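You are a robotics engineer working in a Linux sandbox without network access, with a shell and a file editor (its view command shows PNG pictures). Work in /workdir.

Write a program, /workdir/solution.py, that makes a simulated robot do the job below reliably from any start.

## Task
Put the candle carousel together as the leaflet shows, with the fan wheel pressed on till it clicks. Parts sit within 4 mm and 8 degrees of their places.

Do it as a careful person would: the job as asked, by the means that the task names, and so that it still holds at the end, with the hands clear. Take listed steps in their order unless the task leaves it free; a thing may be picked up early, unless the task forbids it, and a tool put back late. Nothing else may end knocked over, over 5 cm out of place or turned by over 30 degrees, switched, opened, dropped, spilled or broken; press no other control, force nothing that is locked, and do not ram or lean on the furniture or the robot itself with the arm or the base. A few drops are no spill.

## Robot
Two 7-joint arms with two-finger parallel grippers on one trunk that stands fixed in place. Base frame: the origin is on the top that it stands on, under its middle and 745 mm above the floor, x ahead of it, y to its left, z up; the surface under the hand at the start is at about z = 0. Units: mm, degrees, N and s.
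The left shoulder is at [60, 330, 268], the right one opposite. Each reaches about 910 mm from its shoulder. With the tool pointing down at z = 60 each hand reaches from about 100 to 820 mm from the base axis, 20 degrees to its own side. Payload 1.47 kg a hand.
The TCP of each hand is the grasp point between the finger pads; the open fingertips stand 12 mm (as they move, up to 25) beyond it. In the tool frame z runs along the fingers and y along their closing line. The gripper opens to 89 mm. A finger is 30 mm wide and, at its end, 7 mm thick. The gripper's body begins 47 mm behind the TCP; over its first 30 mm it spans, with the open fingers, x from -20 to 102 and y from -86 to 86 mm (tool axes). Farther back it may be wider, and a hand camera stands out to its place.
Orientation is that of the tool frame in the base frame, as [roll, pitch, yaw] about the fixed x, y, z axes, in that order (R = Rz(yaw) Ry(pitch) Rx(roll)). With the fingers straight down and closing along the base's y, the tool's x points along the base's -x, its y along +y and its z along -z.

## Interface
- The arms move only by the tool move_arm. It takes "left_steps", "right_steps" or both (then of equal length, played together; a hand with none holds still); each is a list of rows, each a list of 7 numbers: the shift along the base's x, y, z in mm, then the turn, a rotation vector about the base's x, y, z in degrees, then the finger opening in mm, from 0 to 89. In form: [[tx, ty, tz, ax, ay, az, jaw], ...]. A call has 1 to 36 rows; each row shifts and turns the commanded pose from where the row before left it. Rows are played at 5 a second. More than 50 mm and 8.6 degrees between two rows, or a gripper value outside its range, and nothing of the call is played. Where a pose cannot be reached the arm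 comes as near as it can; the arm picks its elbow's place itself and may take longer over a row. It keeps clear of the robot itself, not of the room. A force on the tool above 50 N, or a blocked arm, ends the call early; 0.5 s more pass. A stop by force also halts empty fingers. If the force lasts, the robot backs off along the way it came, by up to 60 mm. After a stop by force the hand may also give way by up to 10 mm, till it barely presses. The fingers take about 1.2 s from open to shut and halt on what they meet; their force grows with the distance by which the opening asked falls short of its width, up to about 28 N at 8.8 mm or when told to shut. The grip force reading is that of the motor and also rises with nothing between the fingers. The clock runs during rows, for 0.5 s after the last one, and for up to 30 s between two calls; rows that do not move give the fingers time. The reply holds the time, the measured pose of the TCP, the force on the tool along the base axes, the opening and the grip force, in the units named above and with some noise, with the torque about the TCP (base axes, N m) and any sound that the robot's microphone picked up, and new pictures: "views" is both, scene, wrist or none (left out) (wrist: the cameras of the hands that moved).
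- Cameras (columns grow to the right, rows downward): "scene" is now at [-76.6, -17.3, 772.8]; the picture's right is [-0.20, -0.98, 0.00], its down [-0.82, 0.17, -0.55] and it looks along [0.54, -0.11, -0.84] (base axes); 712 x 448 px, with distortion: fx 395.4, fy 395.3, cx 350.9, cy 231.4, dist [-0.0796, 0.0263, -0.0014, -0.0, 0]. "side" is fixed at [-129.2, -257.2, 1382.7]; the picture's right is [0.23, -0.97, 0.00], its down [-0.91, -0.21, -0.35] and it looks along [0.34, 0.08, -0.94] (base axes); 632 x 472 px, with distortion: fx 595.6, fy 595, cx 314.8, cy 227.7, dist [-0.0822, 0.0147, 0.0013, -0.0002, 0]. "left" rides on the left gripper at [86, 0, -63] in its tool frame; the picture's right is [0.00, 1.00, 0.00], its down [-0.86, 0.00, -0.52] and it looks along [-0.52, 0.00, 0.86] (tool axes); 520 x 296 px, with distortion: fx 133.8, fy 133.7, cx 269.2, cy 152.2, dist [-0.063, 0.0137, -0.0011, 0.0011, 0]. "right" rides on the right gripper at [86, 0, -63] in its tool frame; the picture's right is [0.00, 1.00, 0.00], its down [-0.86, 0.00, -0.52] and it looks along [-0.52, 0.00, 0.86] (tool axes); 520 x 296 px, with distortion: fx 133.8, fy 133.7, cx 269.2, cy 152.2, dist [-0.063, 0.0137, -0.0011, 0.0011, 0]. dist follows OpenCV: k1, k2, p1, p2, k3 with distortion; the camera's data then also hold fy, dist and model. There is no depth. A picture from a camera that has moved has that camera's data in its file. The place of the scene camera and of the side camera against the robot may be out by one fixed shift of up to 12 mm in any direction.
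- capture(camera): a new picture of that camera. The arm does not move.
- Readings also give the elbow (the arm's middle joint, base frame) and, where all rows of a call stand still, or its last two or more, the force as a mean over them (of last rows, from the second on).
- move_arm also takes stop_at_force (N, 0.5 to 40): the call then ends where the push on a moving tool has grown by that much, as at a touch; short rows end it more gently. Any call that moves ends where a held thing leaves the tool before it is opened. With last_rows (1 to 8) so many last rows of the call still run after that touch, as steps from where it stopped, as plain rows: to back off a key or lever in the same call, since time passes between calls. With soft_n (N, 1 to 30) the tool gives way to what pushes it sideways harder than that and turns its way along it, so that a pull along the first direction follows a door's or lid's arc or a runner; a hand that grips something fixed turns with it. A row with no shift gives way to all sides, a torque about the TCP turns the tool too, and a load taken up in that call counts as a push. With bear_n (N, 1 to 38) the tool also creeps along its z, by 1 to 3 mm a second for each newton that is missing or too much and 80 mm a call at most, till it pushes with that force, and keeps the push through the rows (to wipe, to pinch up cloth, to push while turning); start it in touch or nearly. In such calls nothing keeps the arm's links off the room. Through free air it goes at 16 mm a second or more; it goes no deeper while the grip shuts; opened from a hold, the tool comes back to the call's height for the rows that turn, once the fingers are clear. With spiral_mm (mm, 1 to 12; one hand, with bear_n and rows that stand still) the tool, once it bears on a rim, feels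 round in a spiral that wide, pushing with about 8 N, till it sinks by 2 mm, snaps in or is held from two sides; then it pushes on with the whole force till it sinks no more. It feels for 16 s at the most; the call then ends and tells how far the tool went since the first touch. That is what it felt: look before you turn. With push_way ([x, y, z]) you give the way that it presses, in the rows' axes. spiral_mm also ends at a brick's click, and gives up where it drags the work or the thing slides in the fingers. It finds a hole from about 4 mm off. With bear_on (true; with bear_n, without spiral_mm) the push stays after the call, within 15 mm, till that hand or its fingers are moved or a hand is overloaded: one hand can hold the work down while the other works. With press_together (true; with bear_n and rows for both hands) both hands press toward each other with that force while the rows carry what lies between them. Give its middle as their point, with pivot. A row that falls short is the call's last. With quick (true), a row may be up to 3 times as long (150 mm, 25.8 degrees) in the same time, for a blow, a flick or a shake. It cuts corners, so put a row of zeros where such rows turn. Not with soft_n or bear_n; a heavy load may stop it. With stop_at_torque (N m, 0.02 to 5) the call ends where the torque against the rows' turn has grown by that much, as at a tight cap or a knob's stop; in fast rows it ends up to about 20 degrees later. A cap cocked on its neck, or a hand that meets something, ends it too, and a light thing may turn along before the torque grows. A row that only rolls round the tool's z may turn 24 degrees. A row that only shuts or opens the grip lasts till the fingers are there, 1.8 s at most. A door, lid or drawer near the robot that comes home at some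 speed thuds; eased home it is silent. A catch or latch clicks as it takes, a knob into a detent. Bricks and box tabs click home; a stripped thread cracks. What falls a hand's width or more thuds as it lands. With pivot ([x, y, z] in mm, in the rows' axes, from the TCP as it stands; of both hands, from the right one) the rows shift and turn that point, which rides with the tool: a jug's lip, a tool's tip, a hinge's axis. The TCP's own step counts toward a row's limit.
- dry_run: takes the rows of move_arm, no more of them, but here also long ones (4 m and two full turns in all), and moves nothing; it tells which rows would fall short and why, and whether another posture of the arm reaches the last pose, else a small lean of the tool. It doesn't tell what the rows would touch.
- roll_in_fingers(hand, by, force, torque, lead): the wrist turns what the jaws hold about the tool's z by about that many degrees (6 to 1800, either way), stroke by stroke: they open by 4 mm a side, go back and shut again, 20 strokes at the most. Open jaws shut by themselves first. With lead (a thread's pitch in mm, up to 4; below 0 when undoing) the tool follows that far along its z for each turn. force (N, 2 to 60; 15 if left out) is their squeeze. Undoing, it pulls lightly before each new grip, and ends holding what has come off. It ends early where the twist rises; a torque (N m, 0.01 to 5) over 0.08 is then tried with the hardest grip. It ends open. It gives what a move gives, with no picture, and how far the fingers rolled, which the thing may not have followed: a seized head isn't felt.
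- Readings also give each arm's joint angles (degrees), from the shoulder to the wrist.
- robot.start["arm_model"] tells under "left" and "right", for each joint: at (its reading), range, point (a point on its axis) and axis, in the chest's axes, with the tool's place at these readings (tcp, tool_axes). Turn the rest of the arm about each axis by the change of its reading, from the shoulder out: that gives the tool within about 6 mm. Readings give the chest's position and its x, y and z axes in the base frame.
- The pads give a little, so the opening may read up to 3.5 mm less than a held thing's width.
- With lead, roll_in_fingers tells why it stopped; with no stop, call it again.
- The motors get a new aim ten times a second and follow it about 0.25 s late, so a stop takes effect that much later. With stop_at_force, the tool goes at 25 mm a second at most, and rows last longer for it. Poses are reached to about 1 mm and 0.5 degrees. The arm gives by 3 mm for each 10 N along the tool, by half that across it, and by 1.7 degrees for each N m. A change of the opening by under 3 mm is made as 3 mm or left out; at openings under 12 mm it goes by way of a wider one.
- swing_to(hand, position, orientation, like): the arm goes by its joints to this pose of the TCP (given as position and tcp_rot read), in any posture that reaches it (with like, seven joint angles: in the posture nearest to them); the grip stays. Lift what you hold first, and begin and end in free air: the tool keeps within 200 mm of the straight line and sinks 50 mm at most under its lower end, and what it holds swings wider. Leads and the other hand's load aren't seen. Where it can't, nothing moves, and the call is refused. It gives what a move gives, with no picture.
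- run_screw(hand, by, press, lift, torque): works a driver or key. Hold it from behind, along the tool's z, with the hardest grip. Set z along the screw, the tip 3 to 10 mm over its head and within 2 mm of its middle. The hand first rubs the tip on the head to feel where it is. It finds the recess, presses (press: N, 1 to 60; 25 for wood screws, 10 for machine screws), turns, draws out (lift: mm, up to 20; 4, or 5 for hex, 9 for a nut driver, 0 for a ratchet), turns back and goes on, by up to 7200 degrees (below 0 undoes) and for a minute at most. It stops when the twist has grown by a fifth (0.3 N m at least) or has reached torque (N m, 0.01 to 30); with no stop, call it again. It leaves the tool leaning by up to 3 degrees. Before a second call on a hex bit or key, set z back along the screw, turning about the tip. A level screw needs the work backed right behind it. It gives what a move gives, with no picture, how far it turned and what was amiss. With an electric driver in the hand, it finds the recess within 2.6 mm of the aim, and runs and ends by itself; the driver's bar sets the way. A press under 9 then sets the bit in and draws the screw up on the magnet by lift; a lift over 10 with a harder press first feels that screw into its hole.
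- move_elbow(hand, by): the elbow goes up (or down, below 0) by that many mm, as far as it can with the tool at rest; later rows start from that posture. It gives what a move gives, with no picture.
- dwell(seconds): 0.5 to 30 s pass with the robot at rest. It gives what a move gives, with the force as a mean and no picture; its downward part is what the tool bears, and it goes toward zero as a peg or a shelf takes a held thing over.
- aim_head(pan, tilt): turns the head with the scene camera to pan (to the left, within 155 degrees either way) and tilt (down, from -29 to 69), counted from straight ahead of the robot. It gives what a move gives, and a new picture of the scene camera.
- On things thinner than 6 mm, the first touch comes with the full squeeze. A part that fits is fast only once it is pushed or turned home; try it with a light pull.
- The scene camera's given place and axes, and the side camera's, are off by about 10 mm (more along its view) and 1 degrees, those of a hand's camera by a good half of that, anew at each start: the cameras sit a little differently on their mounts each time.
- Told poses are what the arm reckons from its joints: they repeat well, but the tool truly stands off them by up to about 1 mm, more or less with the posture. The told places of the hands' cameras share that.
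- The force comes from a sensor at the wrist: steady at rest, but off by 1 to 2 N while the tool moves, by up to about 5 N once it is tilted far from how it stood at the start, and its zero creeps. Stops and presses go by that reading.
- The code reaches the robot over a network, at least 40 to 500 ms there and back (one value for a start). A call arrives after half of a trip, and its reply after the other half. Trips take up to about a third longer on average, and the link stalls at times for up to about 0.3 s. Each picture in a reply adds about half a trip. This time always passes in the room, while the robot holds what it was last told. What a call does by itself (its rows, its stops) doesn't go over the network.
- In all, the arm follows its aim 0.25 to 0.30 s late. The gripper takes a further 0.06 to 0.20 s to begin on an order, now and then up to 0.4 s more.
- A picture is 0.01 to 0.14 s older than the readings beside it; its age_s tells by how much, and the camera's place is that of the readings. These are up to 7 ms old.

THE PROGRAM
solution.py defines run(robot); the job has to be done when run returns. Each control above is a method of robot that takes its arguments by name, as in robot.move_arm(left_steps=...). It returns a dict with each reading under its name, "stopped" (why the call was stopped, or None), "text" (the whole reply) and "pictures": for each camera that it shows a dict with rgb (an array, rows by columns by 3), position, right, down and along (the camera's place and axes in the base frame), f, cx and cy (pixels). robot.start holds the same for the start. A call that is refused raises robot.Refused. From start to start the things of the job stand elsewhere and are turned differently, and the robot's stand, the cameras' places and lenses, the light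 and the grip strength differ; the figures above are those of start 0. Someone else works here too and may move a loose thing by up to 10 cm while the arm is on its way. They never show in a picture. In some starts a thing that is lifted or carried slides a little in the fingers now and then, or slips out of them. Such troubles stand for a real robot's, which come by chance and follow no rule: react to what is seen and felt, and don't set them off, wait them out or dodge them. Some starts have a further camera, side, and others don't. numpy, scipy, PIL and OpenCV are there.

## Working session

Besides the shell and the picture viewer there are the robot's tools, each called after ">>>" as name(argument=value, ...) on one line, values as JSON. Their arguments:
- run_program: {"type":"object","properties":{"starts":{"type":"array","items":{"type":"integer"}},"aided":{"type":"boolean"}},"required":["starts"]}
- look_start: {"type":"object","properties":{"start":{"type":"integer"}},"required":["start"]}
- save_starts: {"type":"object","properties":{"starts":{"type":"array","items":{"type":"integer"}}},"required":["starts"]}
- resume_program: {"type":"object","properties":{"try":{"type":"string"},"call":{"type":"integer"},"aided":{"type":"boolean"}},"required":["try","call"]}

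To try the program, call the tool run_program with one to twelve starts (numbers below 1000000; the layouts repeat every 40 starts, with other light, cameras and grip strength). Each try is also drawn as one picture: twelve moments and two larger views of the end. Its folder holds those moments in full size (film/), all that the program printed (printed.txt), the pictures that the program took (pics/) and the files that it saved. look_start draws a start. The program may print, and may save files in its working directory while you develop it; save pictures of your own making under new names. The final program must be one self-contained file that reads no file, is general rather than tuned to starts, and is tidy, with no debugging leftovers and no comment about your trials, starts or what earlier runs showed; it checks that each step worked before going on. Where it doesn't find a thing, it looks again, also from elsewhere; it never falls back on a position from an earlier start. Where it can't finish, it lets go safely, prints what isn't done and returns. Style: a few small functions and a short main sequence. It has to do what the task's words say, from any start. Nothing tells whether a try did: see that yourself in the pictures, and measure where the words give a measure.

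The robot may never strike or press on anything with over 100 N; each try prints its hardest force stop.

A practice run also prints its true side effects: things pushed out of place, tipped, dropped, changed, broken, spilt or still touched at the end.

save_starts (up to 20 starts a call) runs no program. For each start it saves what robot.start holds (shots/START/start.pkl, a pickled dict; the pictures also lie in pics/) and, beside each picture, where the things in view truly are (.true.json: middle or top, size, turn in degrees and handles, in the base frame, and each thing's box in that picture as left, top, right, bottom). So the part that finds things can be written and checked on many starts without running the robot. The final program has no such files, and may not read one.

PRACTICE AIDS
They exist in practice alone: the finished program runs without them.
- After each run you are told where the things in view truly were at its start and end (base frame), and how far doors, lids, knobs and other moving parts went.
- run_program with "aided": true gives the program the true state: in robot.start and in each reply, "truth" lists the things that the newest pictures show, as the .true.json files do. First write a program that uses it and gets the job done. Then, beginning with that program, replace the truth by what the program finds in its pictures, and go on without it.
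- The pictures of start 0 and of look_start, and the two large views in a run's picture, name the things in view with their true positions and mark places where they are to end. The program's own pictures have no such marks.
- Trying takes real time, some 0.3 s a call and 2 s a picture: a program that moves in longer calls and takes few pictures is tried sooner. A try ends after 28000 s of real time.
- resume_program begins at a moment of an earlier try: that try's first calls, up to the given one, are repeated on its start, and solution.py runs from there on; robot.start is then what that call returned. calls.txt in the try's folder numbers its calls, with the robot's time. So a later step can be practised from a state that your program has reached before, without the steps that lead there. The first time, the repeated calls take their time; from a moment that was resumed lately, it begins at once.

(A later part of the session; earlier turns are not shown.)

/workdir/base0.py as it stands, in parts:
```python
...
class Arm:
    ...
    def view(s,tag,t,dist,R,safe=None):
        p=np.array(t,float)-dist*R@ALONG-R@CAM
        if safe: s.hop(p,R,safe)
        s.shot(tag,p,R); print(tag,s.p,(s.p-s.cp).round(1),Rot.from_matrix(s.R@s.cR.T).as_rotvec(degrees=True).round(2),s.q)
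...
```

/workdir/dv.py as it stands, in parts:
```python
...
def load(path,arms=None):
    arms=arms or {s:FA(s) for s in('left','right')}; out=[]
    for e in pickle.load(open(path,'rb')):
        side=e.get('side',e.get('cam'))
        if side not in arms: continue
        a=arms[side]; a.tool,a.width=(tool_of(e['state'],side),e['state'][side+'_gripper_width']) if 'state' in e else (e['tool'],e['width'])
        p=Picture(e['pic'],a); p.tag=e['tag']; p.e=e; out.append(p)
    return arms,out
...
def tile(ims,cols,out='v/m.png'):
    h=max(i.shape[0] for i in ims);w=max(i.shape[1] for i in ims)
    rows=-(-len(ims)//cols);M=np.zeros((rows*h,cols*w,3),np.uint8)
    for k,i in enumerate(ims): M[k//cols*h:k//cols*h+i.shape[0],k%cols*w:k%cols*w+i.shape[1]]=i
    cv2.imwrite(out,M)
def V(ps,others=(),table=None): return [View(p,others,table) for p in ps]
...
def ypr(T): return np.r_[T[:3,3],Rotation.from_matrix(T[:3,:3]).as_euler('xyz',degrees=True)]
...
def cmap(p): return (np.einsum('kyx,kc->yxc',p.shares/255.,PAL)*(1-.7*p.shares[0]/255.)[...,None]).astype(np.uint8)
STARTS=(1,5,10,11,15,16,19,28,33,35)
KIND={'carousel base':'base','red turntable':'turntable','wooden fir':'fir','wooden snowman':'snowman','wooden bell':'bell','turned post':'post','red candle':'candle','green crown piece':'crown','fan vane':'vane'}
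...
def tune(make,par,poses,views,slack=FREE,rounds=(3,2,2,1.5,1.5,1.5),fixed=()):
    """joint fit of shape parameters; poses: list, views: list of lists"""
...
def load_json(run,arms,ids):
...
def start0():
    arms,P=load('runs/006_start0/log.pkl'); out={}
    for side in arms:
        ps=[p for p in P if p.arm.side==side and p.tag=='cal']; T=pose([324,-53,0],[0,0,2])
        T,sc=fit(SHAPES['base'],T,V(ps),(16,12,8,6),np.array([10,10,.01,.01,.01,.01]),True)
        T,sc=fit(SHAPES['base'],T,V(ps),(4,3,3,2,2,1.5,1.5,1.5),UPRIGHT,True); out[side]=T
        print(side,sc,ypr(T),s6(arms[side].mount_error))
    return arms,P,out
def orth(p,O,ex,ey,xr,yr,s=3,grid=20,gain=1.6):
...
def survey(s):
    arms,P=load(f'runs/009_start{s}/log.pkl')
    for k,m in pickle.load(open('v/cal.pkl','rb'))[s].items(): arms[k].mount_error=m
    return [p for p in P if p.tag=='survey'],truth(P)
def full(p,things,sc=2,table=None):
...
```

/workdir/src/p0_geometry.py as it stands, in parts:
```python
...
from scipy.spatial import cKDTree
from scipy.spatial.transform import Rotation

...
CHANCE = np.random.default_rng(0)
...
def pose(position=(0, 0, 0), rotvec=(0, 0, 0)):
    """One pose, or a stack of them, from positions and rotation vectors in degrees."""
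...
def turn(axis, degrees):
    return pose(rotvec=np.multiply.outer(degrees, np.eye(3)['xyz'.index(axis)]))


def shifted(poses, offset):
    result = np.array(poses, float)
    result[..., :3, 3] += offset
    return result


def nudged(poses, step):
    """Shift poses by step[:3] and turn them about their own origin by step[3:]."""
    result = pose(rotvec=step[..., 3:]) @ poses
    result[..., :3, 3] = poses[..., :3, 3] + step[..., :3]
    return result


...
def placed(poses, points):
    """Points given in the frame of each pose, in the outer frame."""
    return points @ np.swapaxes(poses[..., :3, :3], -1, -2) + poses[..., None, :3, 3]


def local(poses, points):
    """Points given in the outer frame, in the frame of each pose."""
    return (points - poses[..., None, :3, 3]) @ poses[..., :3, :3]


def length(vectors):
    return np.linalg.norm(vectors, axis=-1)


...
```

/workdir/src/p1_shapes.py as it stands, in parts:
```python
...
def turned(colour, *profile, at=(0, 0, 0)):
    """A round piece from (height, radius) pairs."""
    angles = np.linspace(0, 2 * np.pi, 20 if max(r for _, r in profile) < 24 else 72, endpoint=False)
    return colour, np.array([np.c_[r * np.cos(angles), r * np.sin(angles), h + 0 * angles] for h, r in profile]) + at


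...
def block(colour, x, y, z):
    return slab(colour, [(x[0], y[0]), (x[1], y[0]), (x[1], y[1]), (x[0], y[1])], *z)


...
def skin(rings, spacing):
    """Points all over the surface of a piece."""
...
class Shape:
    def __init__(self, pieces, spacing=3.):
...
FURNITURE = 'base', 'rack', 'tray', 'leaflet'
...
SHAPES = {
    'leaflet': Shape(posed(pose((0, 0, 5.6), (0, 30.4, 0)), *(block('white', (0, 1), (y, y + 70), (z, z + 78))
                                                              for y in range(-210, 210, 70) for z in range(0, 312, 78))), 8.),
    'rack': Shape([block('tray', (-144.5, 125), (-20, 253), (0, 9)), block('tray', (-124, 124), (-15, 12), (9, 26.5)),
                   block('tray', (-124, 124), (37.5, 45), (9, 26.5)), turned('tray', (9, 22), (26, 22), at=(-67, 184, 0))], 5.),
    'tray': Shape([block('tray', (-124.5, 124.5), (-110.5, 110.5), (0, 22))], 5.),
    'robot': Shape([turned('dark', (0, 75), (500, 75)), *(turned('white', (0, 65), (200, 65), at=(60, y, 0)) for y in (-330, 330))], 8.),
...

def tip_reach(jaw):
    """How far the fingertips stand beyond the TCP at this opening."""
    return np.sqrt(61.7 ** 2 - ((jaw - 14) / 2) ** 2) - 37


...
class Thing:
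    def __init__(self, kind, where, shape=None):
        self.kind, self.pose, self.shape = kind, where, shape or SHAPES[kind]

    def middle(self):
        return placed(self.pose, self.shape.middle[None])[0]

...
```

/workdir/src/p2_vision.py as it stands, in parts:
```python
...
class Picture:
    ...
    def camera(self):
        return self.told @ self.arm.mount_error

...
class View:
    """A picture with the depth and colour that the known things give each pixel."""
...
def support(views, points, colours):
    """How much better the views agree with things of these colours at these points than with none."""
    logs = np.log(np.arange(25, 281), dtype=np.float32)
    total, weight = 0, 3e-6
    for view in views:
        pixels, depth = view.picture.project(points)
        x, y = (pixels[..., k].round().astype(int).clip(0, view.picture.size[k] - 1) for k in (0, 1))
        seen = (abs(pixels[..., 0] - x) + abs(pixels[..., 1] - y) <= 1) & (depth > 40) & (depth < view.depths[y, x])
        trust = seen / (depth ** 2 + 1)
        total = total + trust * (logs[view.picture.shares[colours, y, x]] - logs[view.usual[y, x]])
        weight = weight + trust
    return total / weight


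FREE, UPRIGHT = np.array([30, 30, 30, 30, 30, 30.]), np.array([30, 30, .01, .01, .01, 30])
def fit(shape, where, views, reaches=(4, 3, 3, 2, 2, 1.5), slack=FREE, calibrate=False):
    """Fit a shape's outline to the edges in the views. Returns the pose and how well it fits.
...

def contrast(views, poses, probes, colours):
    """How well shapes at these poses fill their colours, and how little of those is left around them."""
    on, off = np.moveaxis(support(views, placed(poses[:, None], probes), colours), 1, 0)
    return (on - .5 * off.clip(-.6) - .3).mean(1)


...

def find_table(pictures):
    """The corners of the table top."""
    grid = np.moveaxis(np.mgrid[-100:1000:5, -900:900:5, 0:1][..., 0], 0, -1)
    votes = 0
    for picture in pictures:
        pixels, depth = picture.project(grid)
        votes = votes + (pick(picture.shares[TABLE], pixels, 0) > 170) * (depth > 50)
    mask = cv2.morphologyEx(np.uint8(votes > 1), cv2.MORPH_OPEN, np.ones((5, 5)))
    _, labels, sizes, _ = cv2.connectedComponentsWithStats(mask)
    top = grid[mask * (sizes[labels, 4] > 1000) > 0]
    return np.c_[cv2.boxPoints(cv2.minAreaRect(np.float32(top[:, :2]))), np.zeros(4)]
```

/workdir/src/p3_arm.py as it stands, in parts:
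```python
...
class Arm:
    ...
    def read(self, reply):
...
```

View /workdir/v/m.png

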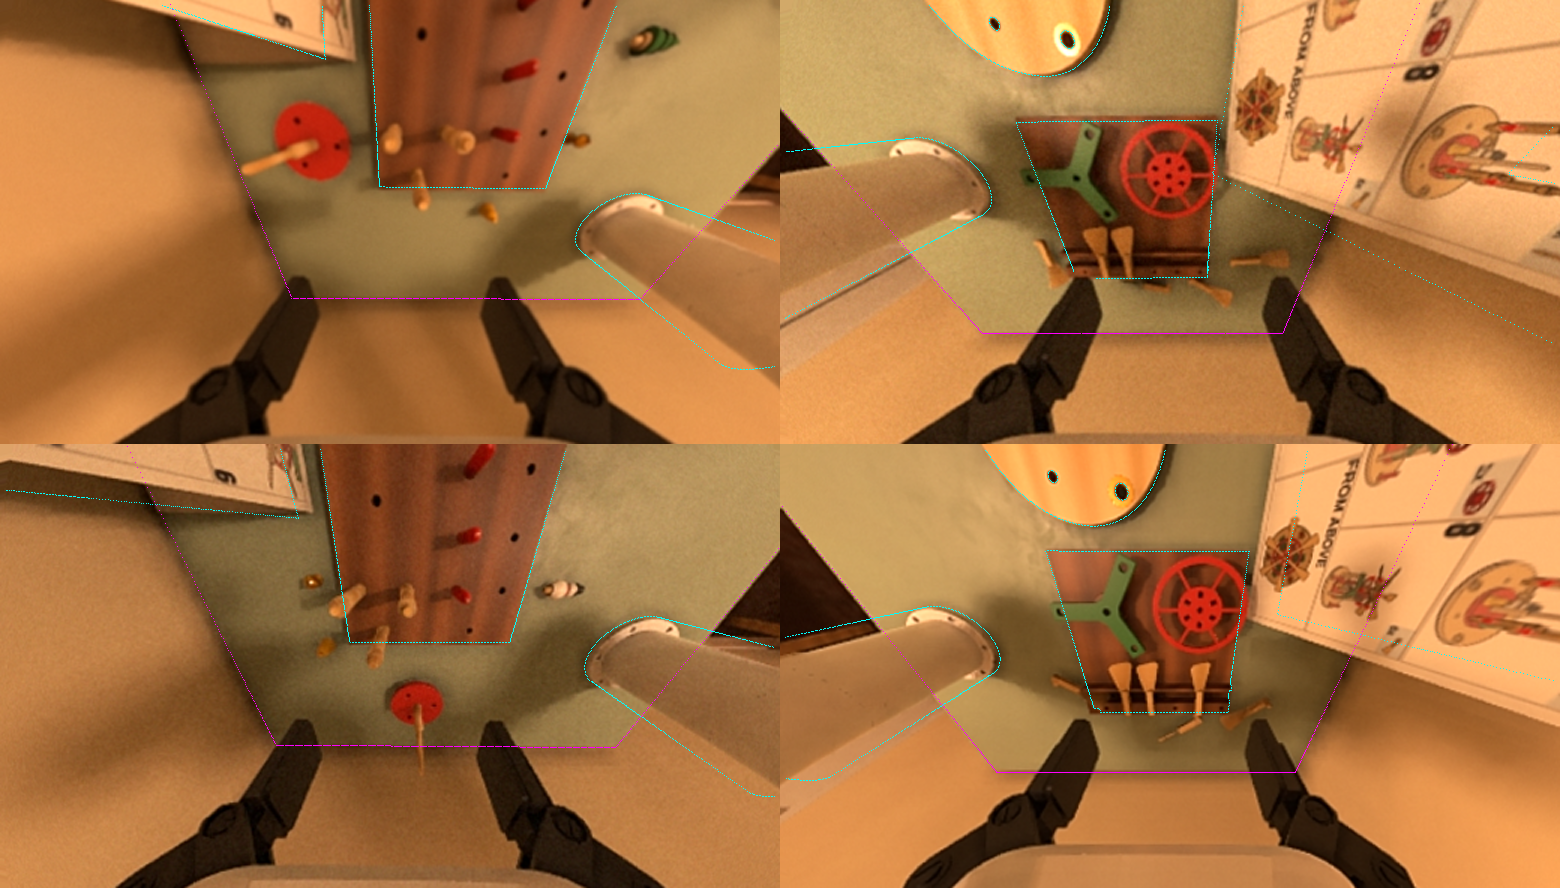

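```bash
cd /workdir; cat > t.py <<'E'
from dv import *
import glob
arms,P,out=start0()
Q=load_json('runs/005_start0',arms,[int(f.split('/')[-1][:3]) for f in sorted(glob.glob('runs/005_start0/pics/*right.png')) if int(f.split('/')[-1][:3])>=5])
def tiles(c,x,y,z,n=4): xs=np.linspace(*x,n+1); ys=np.linspace(*y,n+1); return [block(c,xs[i:i+2],ys[j:j+2],z) for i in range(n) for j in range(n)]
def make(x0,x1,y0,y1,h,a0,a1,b0,b1,rh): return tiles('tray',(x0,x1),(y0,y1),(0,h))+[block('tray',(a0,a1),(b0,b1),(h,rh)),block('tray',(a0,a1),(37.5,45),(h,rh))]
par=dict(x0=-144.5,x1=125,y0=-20,y1=257,h=9,a0=-124,a1=124,b0=-15,b1=12,rh=26.5)
poses=[pose([406,-437.5,0],[0,0,.8])]; views=[V(Q)]
for s,p in ((10,(410,-449.5)),(1,(360,-500)),(35,(409,-448))):
    views.append(V(survey(s)[0])); poses.append(pose([*p,0]))
sh,Ts=tune(make,par,poses,views,UPRIGHT,(4,3,2,2,1.5))
tile([full(p,[Thing('rack',Ts[0],sh)],1.5) for p in Q[2:21:3][:6]],2)
E
time python t.py
```

```text
left 0.6668898583951383 [324.05 -54.78   0.     0.     0.     1.88] [-0.75  1.93 11.43 -0.71  0.26 -0.1 ]
right 0.766823604359121 [324.25 -53.95  -0.     0.     0.     1.8 ] [ -1.37   1.61 -10.8   -0.25  -0.1   -0.91]
score 0.37 x0=-143.86(0.7) x1=125.17(0.7) y0=-20.63(0.5) y1=257.91(0.4) h=8.61(0.1) a0=-127.69(1.1) a1=125.79(0.7) b0=-16.56(0.4) b1=10.90(1.0) rh=24.47(0.2)
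   [ 406.21 -438.85    0.03    0.23   -0.03    0.91]
   [ 409.65 -448.67    0.01    0.03   -0.      0.01]
   [ 359.13 -498.59    0.     -0.02   -0.     -0.13]
   [ 408.76 -447.55    0.01    0.04    0.01    0.08]
real	0m8.805s
user	0m8.487s
sys	0m0.839s
```

View /workdir/v/m.png

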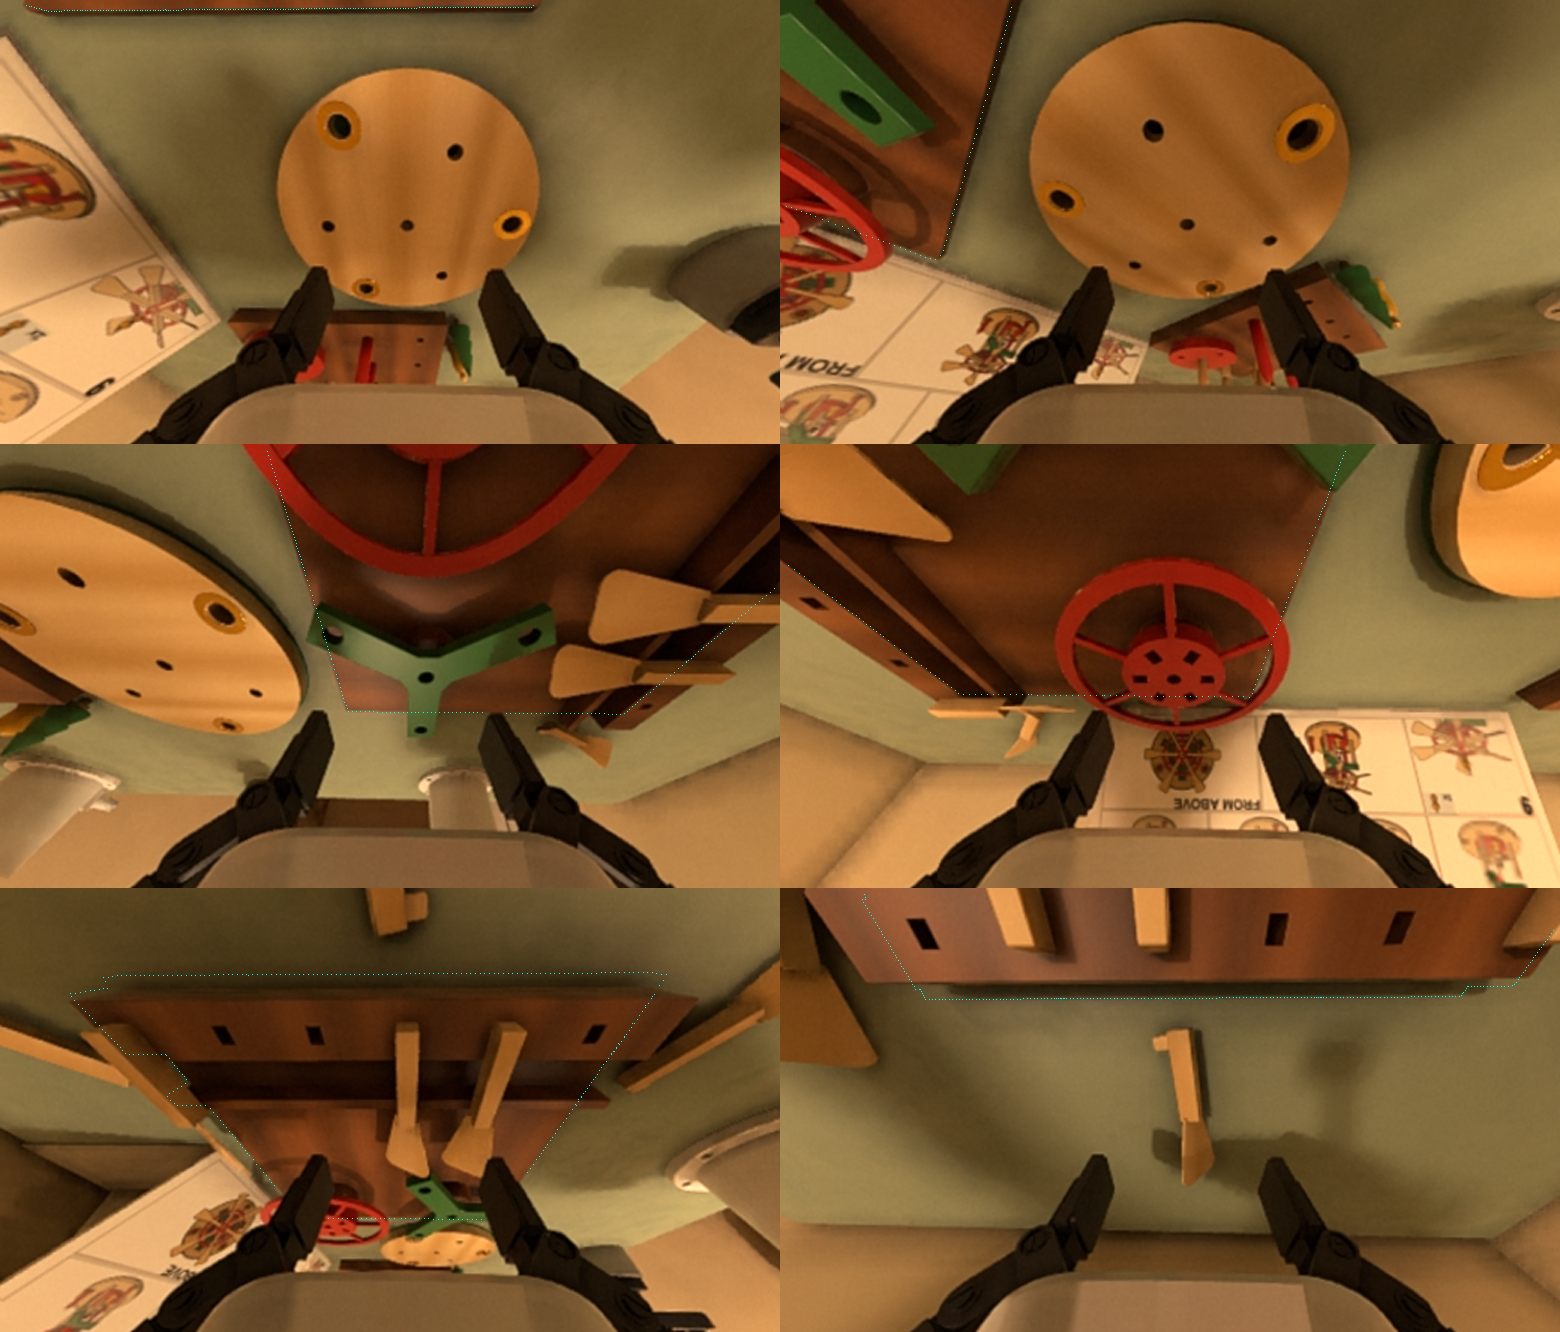

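```bash
cd /workdir; sed -i "s/^def make.*/def make(x0,x1,y1,h,b0,rh): return tiles('tray',(x0,x1),(b0,y1),(0,h))+[block('tray',(x0,x1),(b0,12),(h,rh)),block('tray',(x0,x1),(37.5,45),(h,rh))]/; s/^par=.*/par=dict(x0=-144,x1=125,y1=258,h=9,b0=-13,rh=26)/" t.py; python t.py | tail -5
```

```text
score 0.38 x0=-143.94(0.8) x1=125.08(0.8) y1=256.96(0.2) h=8.50(0.1) b0=-14.25(0.2) rh=27.35(0.1)
   [ 406.36 -437.79    0.04    0.27   -0.05    0.93]
   [ 409.74 -447.83    0.01    0.04   -0.      0.01]
   [ 359.61 -497.9    -0.     -0.01   -0.      0.02]
   [ 409.04 -447.28    0.01    0.05    0.      0.16]
```

```bash
cd /workdir; python - <<'E'
s=open('src/p1_shapes.py').read()
a=s.index("    'rack'"); b=s.index("    'tray': Shape")
s=s[:a]+"""    'rack': Shape([block('tray', (-144, 125), (-14, 257), (0, 8.5)), block('tray', (-144, 125), (-14, 12), (8.5, 26.5)),
                   block('tray', (-144, 125), (37.5, 45), (8.5, 26.5)), turned('tray', (8.5, 22), (26, 22), at=(-70, 184, 0))], 5.),
"""+s[b:]
s=s.replace("\n\ndef tip_reach","""
KIT = {'turntable': 1, 'wheel': 1, 'crown': 1, 'candle': 3, 'post': 3, 'vane': 6, 'fir': 1, 'snowman': 1, 'bell': 1, 'finial': 1}

# Turns and shifts about a shape's middle that a search may take for the right pose.
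LOOKALIKES = {
    'base': turn('z', [0, 30, 60, 90]), 'turntable': turn('z', [0, 30, 60, 90]),
    'leaflet': pose([(x, 0, 0) for x in range(-45, 46, 15)]), 'crown': turn('x', [0]), 'tray': turn('x', [0]), 'rack': turn('x', [0]),
    'wheel': np.concatenate([turn('z', [0, 20, 40]), turn('z', [0, 20, 40]) @ turn('x', 180)]),
    'vane': np.concatenate([turn('x', range(0, 360, 45)), turn('x', range(0, 360, 90)) @ turn('z', 180)]),
}


def tip_reach""",1)
open('src/p1_shapes.py','w').write(s)
s=open('src/p2_vision.py').read()
a=s.index("def contrast"); b=s.index("def find_table")
s=s[:a]+'''def contrast(views, poses, probes):
    """How well a shape at these poses is filled with its colours, and how little of them is left around it."""
    points, colours = probes
    on, off = np.moveaxis(support(views, placed(poses[:, None], points), colours), 1, 0)
    return (on - .5 * off.clip(-.6) - .3).mean(1)


def guesses(kind, views, low, high, count):
    """Random poses of a thing, standing, lying or anyhow, that put a point of it where its colour is seen."""
    shape = SHAPES[kind]
    main = np.bincount(shape.skin_colours).argmax()
    places = CHANCE.uniform(low, high, (min(int(np.prod(np.subtract(high, low)) / 200), 300000), 3))
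    places[:, 2] = low[2] + (places[:, 2] - low[2]) * CHANCE.choice([.15, 1], len(places))
    odds = support(views, places, main).clip(0) ** 2 + 1e-12
    places = places[CHANCE.choice(len(places), count, p=odds / odds.sum())]
    yaw, roll, spin = CHANCE.uniform(-180, 180, (3, count))
    roll = np.choose(np.arange(count) % 4, [0, 90 * np.sign(roll), roll, 0])
    poses = turn('z', yaw / 30) if kind in FURNITURE else turn('z', yaw) @ turn('x', roll) @ turn('z', spin * (kind != 'vane'))
    anchors = CHANCE.choice(shape.skin[shape.skin_colours == main], count)
    return shifted(poses, (places - placed(poses, anchors[:, None])[:, 0]) * [1, 1, kind not in FURNITURE])


def search(kind, views, low, high):
    """The likeliest distinct poses of a thing inside a box, best first, found by trial and error."""
    shape, fixed = SHAPES[kind], kind in FURNITURE
    probes = shape.probes(300, (15, 15, 0)) if fixed else shape.probes(60, 8)
    poses = guesses(kind, views, low, high, 100 if fixed else 600)
    merit = contrast(views, poses, probes)
    for size in np.geomspace(.3, .05, 48):
        best = np.argsort(-merit)[:max(40, int(.92 * len(merit)))]
        poses, merit = poses[best], merit[best]
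        steps = CHANCE.normal(0, size, (len(poses), 6)) * (CHANCE.random((len(poses), 6)) < .5)
        steps *= np.repeat([.6 * shape.radius, 40], 3) * ([1, 1, 0, 0, 0, .3] if fixed else 1)
        tried = nudged(poses @ pose(shape.middle), steps) @ pose(-shape.middle)
        gain = contrast(views, tried, probes) - merit
        poses[gain > 0], merit = tried[gain > 0], merit + gain.clip(0)
    order = np.argsort(-merit)
    middles = placed(poses[order], shape.middle[None])[:, 0]
    repeats = np.tril(length(middles[:, None] - middles) < 15, -1).any(1)
    return poses[order[~repeats]]


def examine(kind, where, views):
    """Fit a thing near this pose, trying its lookalikes. Returns the thing, with how sure it is."""
    shape, fixed = SHAPES[kind], kind in FURNITURE
    views = sorted(views, key=lambda view: length(local(view.picture.camera(), placed(where, shape.middle[None]))[0] * [2, 2, 1]))
    starts = where @ pose(shape.middle) @ LOOKALIKES.get(kind, turn('x', [0, 180])) @ pose(-shape.middle)
    reaches, slack, count = ((8, 6, 4, 3, 2, 2, 1.5), UPRIGHT, 12) if fixed else ((4, 3, 3, 2, 2, 1.5), FREE, 4)
    poses, scores = map(np.array, zip(*(fit(shape, start, views[:count], reaches, slack) for start in starts)))
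    sure = scores + contrast(views, poses, shape.probes(300, (15, 15, 0) if fixed else 8)) / 2
    return Thing(kind, poses[sure.argmax()], sure.max())


'''+s[b:]
open('src/p2_vision.py','w').write(s)
s=open('src/p1_shapes.py').read()
s=s.replace("""    def __init__(self, kind, where, shape=None):
        self.kind, self.pose, self.shape = kind, where, shape or SHAPES[kind]""","""    def __init__(self, kind, where, sure=1.):
        self.kind, self.pose, self.sure, self.shape = kind, where, sure, SHAPES[kind]""")
open('src/p1_shapes.py','w').write(s)
E
cat >> dv.py <<'E'
def TH(kind,T,sh): t=Thing(kind,T); t.shape=sh; return t
def tilt(T): return np.degrees(np.arccos(np.clip(T[2,2],-1,1)))
E
cat > t.py <<'E'
from dv import *
def one(s):
    P,T=survey(s); t0=time.time(); table=find_table(P); things=[Thing('robot',np.eye(4))]; L=[]
    for kind in FURNITURE:
        vs=V(P,things,table); r=search(kind,vs,[100,-700 if kind!='tray' else things[1].pose[1,3],0],[750,600 if kind!='rack' else things[1].pose[1,3],30])
        things.append(examine(kind,r[0],vs))
    L.append(f'{s} '+' '.join('%s %.2f'%(t.kind,t.sure) for t in things[1:])+str((ypr(things[-1].pose)[[0,1,5]]-[table[:,0].max(),table[:,1].mean(),0]).round()))
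    for kind,n in KIT.items():
        line=kind[:5]; vs=V(P,things,table); r=list(search(kind,vs,[60,table[:,1].min(),0],[*table.max(0)[:2],140]))
        for k in range(n+1):
            if not r: vs=V(P,things,table); r=list(search(kind,vs,[60,table[:,1].min(),0],[*table.max(0)[:2],140]))
            t=examine(kind,r.pop(0),vs); tr=[x for x in T if KIND.get(x['name'])==kind]
            d=min([length(t.middle()-x['centre']) for x in tr]) if tr else -1
            line+=' | %s%.2f d%.0f t%.0f'%('X'*(k==n),t.sure,d,tilt(t.pose))
            if k<n:
                things.append(t); vs=V(P,things,table); r=[w for w in r if length(placed(w,t.shape.middle[None])[0]-t.middle())>25]
        L.append(line)
    pickle.dump((things,table),open(f'v/th{s}.pkl','wb'))
    return '\n'.join(L)+' %.0fs'%(time.time()-t0)
from multiprocessing import Pool
with Pool(2) as p:
    for o in p.imap(one,[int(a) for a in sys.argv[1:]]): print(o)
E
export OMP_NUM_THREADS=1 OPENBLAS_NUM_THREADS=1; time python t.py 1 16
```

```text
1 base 0.83 rack 0.44 tray 0.77 leaflet 0.52[-196.    1.    0.]
turnt | 0.66 d7 t0 | X-0.15 d42 t5
wheel | 0.86 d-1 t1 | X-0.07 d-1 t110
crown | 0.93 d24 t1 | X0.60 d24 t180
candl | 0.82 d3 t0 | 0.75 d7 t1 | 0.77 d9 t179 | X0.20 d361 t171
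post | 0.78 d2 t180 | 0.74 d3 t0 | 0.52 d676 t97 | X0.57 d753 t78
vane | 0.69 d1 t78 | 0.74 d120 t71 | 0.60 d105 t11 | 0.94 d2 t1 | 0.99 d2 t2 | 0.14 d126 t32 | X0.08 d123 t68
fir | 0.60 d2 t102 | X0.19 d486 t14
snowm | 0.70 d2 t2 | X-0.11 d151 t25
bell | 0.57 d2 t2 | X0.05 d612 t100
finia | 0.33 d-1 t175 | X0.26 d-1 t6 23s
16 base 0.97 rack 0.38 tray 0.81 leaflet 0.12[-197.  -28.   -1.]
turnt | 0.77 d2 t0 | X0.16 d745 t82
wheel | 0.88 d-1 t1 | X-0.06 d-1 t49
crown | 0.92 d25 t1 | X-0.06 d15 t96
candl | 0.97 d3 t0 | 0.91 d2 t1 | 0.99 d5 t179 | X0.16 d356 t162
post | 0.62 d12 t6 | 0.86 d4 t1 | 0.33 d732 t33 | X0.40 d706 t73
vane | 1.03 d2 t3 | 0.77 d144 t170 | 0.78 d1 t88 | 1.03 d3 t1 | 0.31 d612 t107 | 0.78 d3 t78 | X-0.00 d29 t53
fir | 0.96 d3 t3 | X0.23 d371 t31
snowm | 0.09 d428 t16 | X0.27 d520 t85
bell | 0.72 d2 t2 | X0.22 d365 t150
finia | 0.63 d-1 t13 | X0.19 d-1 t11 25s
real	0m26.667s
user	0m49.910s
sys	0m0.792s
```

```bash
cd /workdir; cat > t2.py <<'E'
from dv import *
ims=[]
for s,ks in ((16,(2,3,4)),(1,(2,5,8))):
    P,T=survey(s); things,table=pickle.load(open(f'v/th{s}.pkl','rb'))
    for k in ks:
        p=P[k]; a=full(p,things[5:],3)[:600,330:1230]; b=cv2.resize(cmap(p),None,fx=3,fy=3,interpolation=cv2.INTER_NEAREST)[:600,330:1230]
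        ims.append(cv2.resize(np.hstack([a,b]),None,fx=.55,fy=.55,interpolation=cv2.INTER_AREA))
tile(ims,2)
E
python t2.py
```

```text
(no output)
```

View /workdir/v/m.png

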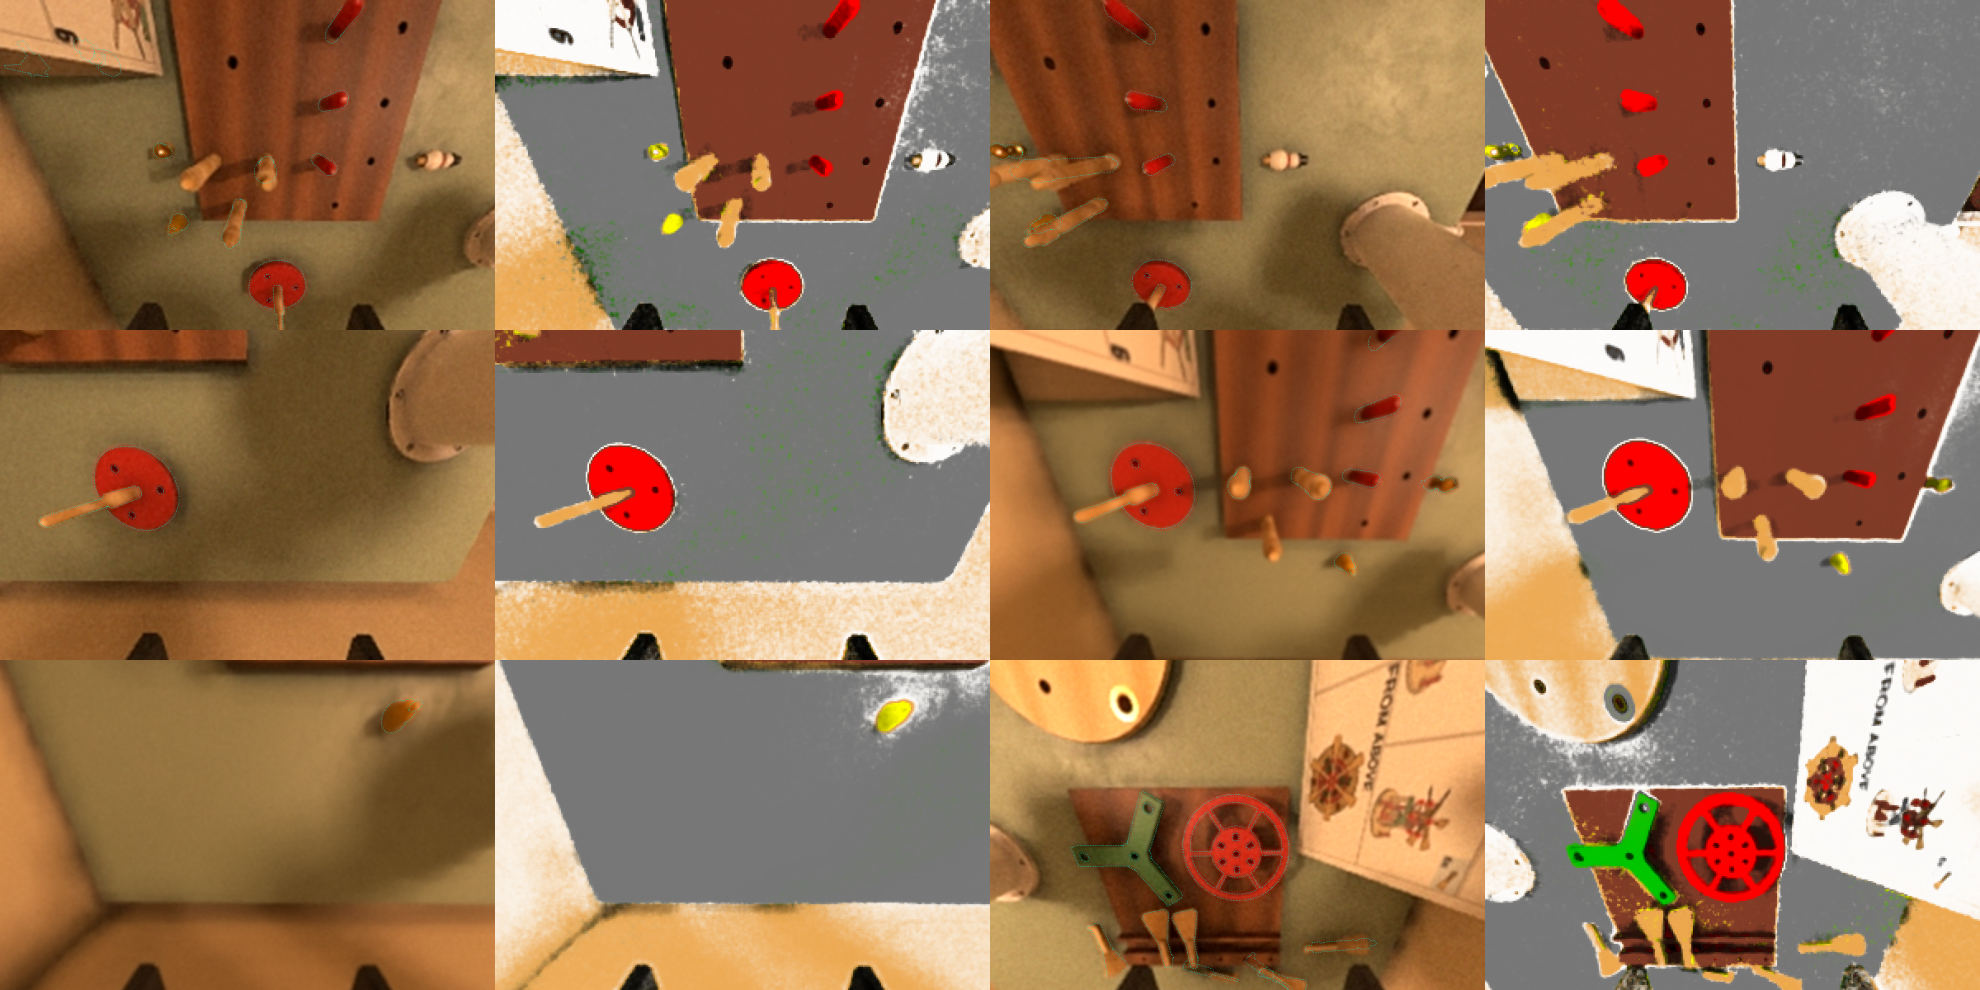

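```bash
cd /workdir; python - <<'E'
s=open('src/p2_vision.py').read()
s=s.replace("""    odds = support(views, places, main).clip(0) ** 2 + 1e-12
    places = places[CHANCE.choice(len(places), count, p=odds / odds.sum())]
""","""    odds = support(views, places, main)
    best = np.argsort(-odds)[:max(50, (odds > .1).sum())]
    _, cells, crowds = np.unique(places[best] // 25, axis=0, return_inverse=True, return_counts=True)
    odds = odds[best].clip(.01) ** 2 / (crowds[cells] + 5)
    places = places[CHANCE.choice(best, count, p=odds / odds.sum())]
""")
s=s.replace("""        best = np.argsort(-merit)[:max(40, int(.92 * len(merit)))]
        poses, merit""","""        best = np.argsort(.03 * rivals(poses @ pose(shape.middle), merit) - merit)[:max(50, int(.93 * len(merit)))]
        poses, merit""")
a=s.index("    order = np.argsort(-merit)\n"); b=s.index("def examine")
s=s[:a]+"""    order = np.argsort(-merit)
    return poses[order[rivals(poses[order] @ pose(shape.middle), merit[order]) == 0]]


"""+s[b:]
s=s.replace("def search(",'''def rivals(poses, merit):
    """How many better poses there are next to each."""
    return ((cdist(poses[:, :3, 3], poses[:, :3, 3]) < 20) & (merit > merit[:, None])).sum(1)


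def search(''')
s=s.replace("""    return Thing(kind, poses[sure.argmax()], sure.max())
""",'''    sure += .06 * (poses[:, 2, 2] > .98) + (placed(poses, shape.corners)[..., 2].min(1) + 3).clip(None, 0) / 20
    return Thing(kind, poses[sure.argmax()], sure.max())


def overlap(thing, other):
    """The share of a thing's surface that lies where the other thing is."""
    return (cKDTree(other.points()).query(thing.points(), distance_upper_bound=4)[0] < 4).mean()


def find(kinds, pictures, known, table, low, high):
    """As many of the listed things as the pictures show in a box, the surest first."""
    found, kinds = [], list(kinds)
    for needed in (.65, .45, .25):
        views = [View(picture, known + found, table) for picture in pictures if kinds]
        offers = [examine(kind, where, views) for kind in dict.fromkeys(kinds)
                  for where in search(kind, views, low, high)[:kinds.count(kind) + 1]]
        for thing in sorted(offers, key=lambda offer: -offer.sure):
            if thing.sure > needed and thing.kind in kinds and all(overlap(thing, other) < .3 for other in known + found):
                found.append(thing)
                kinds.remove(thing.kind)
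    return found
''')
open('src/p2_vision.py','w').write(s)
s=open('src/p0_geometry.py').read()
s=s.replace("from scipy.spatial.transform","from scipy.spatial.distance import cdist\nfrom scipy.spatial.transform")
open('src/p0_geometry.py','w').write(s)
E
cat > t2.py <<'E'
from dv import *
ims=[]
for s,k in ((1,2),(16,2),(1,1)):
    P,T=survey(s); things,table=pickle.load(open(f'v/th{s}.pkl','rb')); X=table[:,0].max()-200; Y=table[:,1].mean()+2
    ims.append(orth(P[k],[X,Y,0],[1,0,0],[0,1,0],(-40,220),(100,280),2))
tile(ims,3)
E
python t2.py
```

```text
(no output)
```

View /workdir/v/m.png

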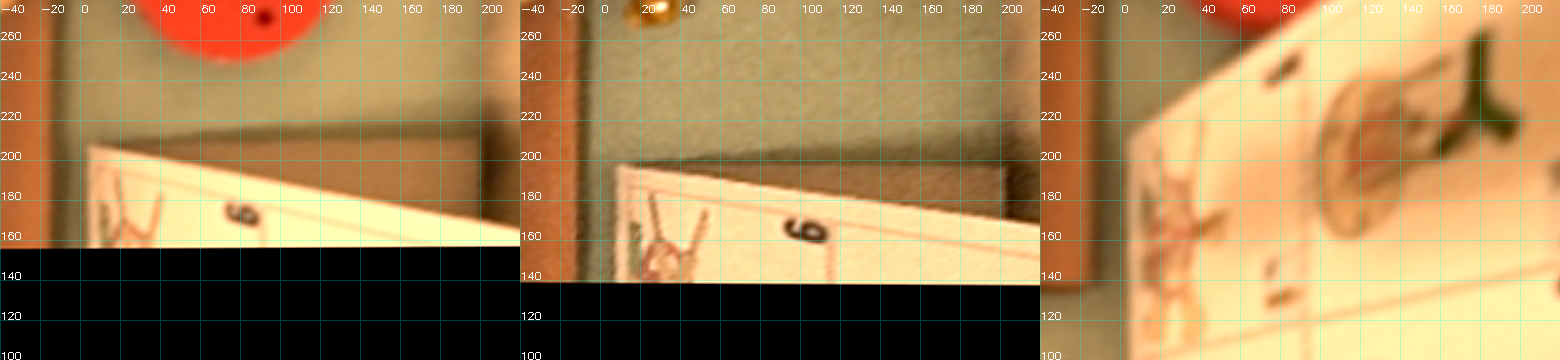

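```bash
cd /workdir; python - <<'E'
s=open('src/p1_shapes.py').read()
s=s.replace("    'rack': Shape","    'stand': Shape([block('white', (5, 200), (-212, 212), (0, 6))], 8.),\n    'rack': Shape",1)
s=s.replace("pose([(x, 0, 0) for x in range(-45, 46, 15)])","pose([(x, y, 0) for x in (-30, 0, 30) for y in (-30, 0, 30)])")
open('src/p1_shapes.py','w').write(s)
s=open('src/p2_vision.py').read()
s=s.replace("""        trust = seen / (depth ** 2 + 1)
        total = total + trust * (logs[view.picture.shares[colours, y, x]] - logs[view.usual[y, x]])
""","""        share, usual = view.picture.shares[colours, y, x], view.usual[y, x]
        trust = seen * (1 - np.minimum(share, usual) / 300) / (depth ** 2 + 1)
        total = total + trust * (logs[share] - logs[usual])
""")
open('src/p2_vision.py','w').write(s)
E
cat > t.py <<'E'
from dv import *
def one(s):
    P,T=survey(s); t0=time.time(); table=find_table(P); things=[Thing('robot',np.eye(4))]; L=[]
    for kind in FURNITURE:
        vs=V(P,things,table); r=search(kind,vs,[100,-700 if kind!='tray' else things[1].pose[1,3],0],[750,600 if kind!='rack' else things[1].pose[1,3],30])
        things.append(examine(kind,r[0],vs))
    L.append(f'{s} '+' '.join('%s %.2f'%(t.kind,t.sure) for t in things[1:])+str((ypr(things[-1].pose)[[0,1,5]]-[table[:,0].max(),table[:,1].mean(),0]).round()))
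    things.append(Thing('stand',things[-1].pose))
    F=find([k for k,n in KIT.items() for _ in range(n)],P,things,table,[60,table[:,1].min(),0],[*table.max(0)[:2],140]); line=''
    for kind,n in KIT.items():
        line+=' |'+kind[:3]; tr=[x for x in T if KIND.get(x['name'])==kind]; fs=[t for t in F if t.kind==kind]
        for t in fs:
            x=min(tr,key=lambda x:length(t.middle()-x['centre'])) if tr else None
            d=length(t.middle()-x['centre']) if x else 0; dt=abs(tilt(t.pose)-(x['tilt'] if x else 0))
            line+=' %.2f'%t.sure+('(d%.0f)'%d if d>8 and kind!='crown' and not(kind=='vane' and d>40) else '(?)' if d>40 else '(t%.0f)'%tilt(t.pose) if dt>12 else '')
        if len(fs)<n: line+=' MISSING'
        for x in tr:
            if kind!='crown' and min([length(t.middle()-x['centre']) for t in fs]+[99])>15: line+=' LOST%s'%x['centre']
    pickle.dump((things+F,table),open(f'v/th{s}.pkl','wb'))
    return L[0]+' %.0fs\n'%(time.time()-t0)+line
from multiprocessing import Pool
with Pool(2) as p:
    for o in p.imap(one,[int(a) for a in sys.argv[1:]] or STARTS): print(o)
E
export OMP_NUM_THREADS=1 OPENBLAS_NUM_THREADS=1; time python t.py
```

```text
1 base 0.88 rack 0.52 tray 0.83 leaflet 0.57[-196.    1.    0.] 30s
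 |tur 0.72(d8) |whe 0.91 |cro 1.01 |can 0.89 0.49(d199) 0.47(d216) LOST[318.0, 55.0, 41.0] LOST[318.0, 175.0, 41.0] |pos 0.92 0.87 0.78 |van 1.05 1.02 0.88(?) 0.81 0.67 0.61(?) |fir 0.54 |sno 0.80 |bel MISSING LOST[302.0, 292.0, 25.0] |fin 0.78(t13)
5 base 1.00 rack 0.43 tray 0.81 leaflet 0.62[-201.    3.   -0.] 31s
 |tur 0.78 |whe 0.94 |cro 1.02 |can 1.05 1.00 0.93 |pos 0.97 0.96 0.90 |van 1.20(?) 1.01 0.97(?) 0.95 0.78 0.62(t38) |fir 1.04 |sno 0.61 |bel 0.30(d323) LOST[401.0, 282.0, 25.0] |fin 0.76
10 base 1.05 rack 0.50 tray 0.76 leaflet 0.59[-200.    1.   -0.] 31s
 |tur MISSING LOST[470.0, 130.0, 87.0] |whe 0.96 |cro 1.01 |can 1.03 0.97 0.99 |pos 0.87 0.85 0.69 |van 1.15 1.00(?) 0.92(?) 0.91 1.04 0.48 |fir 1.06 |sno 0.64 |bel 0.76 |fin 0.87
11 base 0.95 rack 0.42 tray 0.66 leaflet 0.64[-202.    3.    0.] 32s
 |tur MISSING LOST[420.0, 80.0, 87.0] |whe 0.91 |cro 0.94 |can 1.03 0.88 0.51(d101) LOST[318.0, 115.0, 41.0] |pos 0.86 0.85 0.78 |van 1.06 0.98 0.89(?) 0.81(?) 0.65 0.58(t95) |fir 0.55(d13) |sno 0.75 |bel MISSING LOST[419.0, 315.0, 25.0] |fin 0.82
15 base 1.05 rack 0.37 tray 0.58 leaflet 0.53[-198.    1.   -0.] 32s
 |tur MISSING LOST[467.0, 123.0, 87.0] |whe 0.80 |cro 0.87 |can 0.94 0.92 0.88 |pos 0.90 0.85 0.77 |van 1.02(?) 0.96 0.85 0.71(d11) 0.61 MISSING |fir 0.87 |sno 0.62 |bel 0.49 |fin 0.65
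16 base 1.03 rack 0.45 tray 0.87 leaflet 0.27[-210.   -8.    0.] 28s
 |tur 0.80 |whe 0.94 |cro 1.04 |can 1.04 1.00 0.99 |pos 0.96 0.92 0.87 |van 1.12(?) 1.09 1.08 0.86(?) 0.79 0.77 |fir 0.95 |sno 0.54 |bel 0.66 |fin 0.65(t17)
19 base 0.98 rack 0.42 tray 0.78 leaflet 0.55[-201.    0.   -0.] 31s
 |tur 0.68 |whe 0.86 |cro 0.92 |can 0.98 0.97 0.87 |pos 0.97 0.84 0.92 |van 1.03 0.86 0.77 0.79(?) 0.43(t9) MISSING |fir 1.11 |sno 0.61 |bel 0.59 |fin 0.79
28 base 1.04 rack 0.35 tray 0.84 leaflet 0.23[-193.  -17.   -0.] 26s
 |tur 0.79 |whe 0.90 |cro 0.98 |can 0.98 0.97 0.96 |pos 0.91 0.88 0.70 |van 1.12(?) 1.08 0.99 0.98 0.88 MISSING |fir 1.06 |sno 0.66 |bel 0.67 |fin 0.61
33 base 1.00 rack 0.45 tray 0.66 leaflet 0.60[-197.    1.   -1.] 30s
 |tur 0.58 |whe 0.92 |cro 0.99 |can 0.87 0.85 0.83 |pos 0.87 0.84 0.69 |van 1.15(?) 0.93 0.90(t12) 0.79 0.89 0.53(?) |fir 1.02 |sno 0.65 |bel MISSING LOST[239.0, 292.0, 25.0] |fin 0.68(t14)
35 base 1.04 rack 0.49 tray 0.70 leaflet 0.54[-201.    1.   -0.] 30s
 |tur MISSING LOST[468.0, 128.0, 87.0] |whe 0.93 |cro 0.99 |can 0.95 0.95 0.96 |pos 0.94 0.89 0.78 |van 1.06 0.96(?) 0.94(?) 0.93 0.89 0.67 |fir 1.13 |sno 0.64 |bel 0.75 |fin 0.58
real	2m36.598s
user	5m5.068s
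sys	0m4.645s
```

```bash
cd /workdir; cat > t2.py <<'E'
from dv import *
for s,kind,c in ((1,'candle',[318,55,41]),(1,'bell',[302,292,25]),(33,'bell',[239,292,25]),(5,'bell',[401,282,25])):
    P,T=survey(s); things,table=pickle.load(open(f'v/th{s}.pkl','rb')); K=[t for t in things if t.kind not in ('candle','bell','finial')]; vs=V(P,K,table)
    for k in ([kind] if kind=='candle' else ['bell','finial']):
        sh=SHAPES[k]; r=search(k,vs,[60,table[:,1].min(),0],[*table.max(0)[:2],140])
        for w in r[:4 if k=='candle' else 2]:
            t=examine(k,w,vs); pr=sh.probes(300,8); su=support(vs,placed(t.pose[None],pr[0]),pr[1])
            print(s,k,t.middle().round(),'tilt %.0f sure %.2f merit %.2f'%(tilt(t.pose),t.sure,contrast(vs,w[None],pr)[0]),'on %.2f off %.2f'%(su[0].mean(),su[1].clip(-.6).mean()),'fit %.2f'%fit(sh,t.pose,vs,(1.5,))[1])
ims=[]
for s in (15,19,28):
    P,T=survey(s); things,table=pickle.load(open(f'v/th{s}.pkl','rb'))
    for k in (10,11): ims.append(full(P[k],[t for t in things if t.kind=='vane'],2.5)[:400,250:1100])
tile(ims,2)
E
python t2.py
```

```text
1 candle [319.  55.  34.] tilt 1 sure 0.78 merit 0.66 on 0.65 off -0.42 fit 0.52
1 candle [320. 115.  38.] tilt 0 sure 0.84 merit 0.54 on 0.68 off -0.45 fit 0.50
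1 candle [320. 175.  36.] tilt 1 sure 0.82 merit 0.55 on 0.62 off -0.40 fit 0.49
1 candle [ 414. -287.   71.] tilt 165 sure 0.19 merit 0.04 on 0.31 off -0.12 fit 0.18
1 bell [303. 291.  25.] tilt 3 sure 0.65 merit 0.33 on 0.23 off -0.58 fit 0.43
1 bell [ 470. -552.   -2.] tilt 22 sure -1.04 merit -0.20 on -0.06 off -0.39 fit 0.17
1 finial [303. 292.  21.] tilt 10 sure 0.83 merit 0.89 on 0.96 off -0.50 fit 0.36
1 finial [214. 183.  19.] tilt 174 sure 0.18 merit -0.16 on 0.05 off -0.48 fit 0.36
33 bell [240. 292.  25.] tilt 5 sure 0.63 merit 0.26 on 0.30 off -0.52 fit 0.41
33 bell [379. -46.  28.] tilt 13 sure 0.24 merit 0.04 on 0.03 off -0.43 fit 0.31
33 finial [238. 292.  23.] tilt 14 sure 0.68 merit 0.95 on 0.87 off -0.39 fit 0.28
33 finial [527. 181.  34.] tilt 18 sure 0.24 merit 0.18 on -0.10 off -0.55 fit 0.25
5 bell [402. 282.  25.] tilt 1 sure 0.82 merit 0.50 on 0.49 off -0.55 fit 0.52
5 bell [365. -35.  23.] tilt 15 sure 0.15 merit -0.06 on -0.13 off -0.41 fit 0.31
5 finial [402. 281.  12.] tilt 19 sure 0.39 merit 0.88 on 1.00 off -0.36 fit 0.32
5 finial [279. 293.  25.] tilt 4 sure 0.77 merit 0.30 on 0.35 off -0.60 fit 0.53
```

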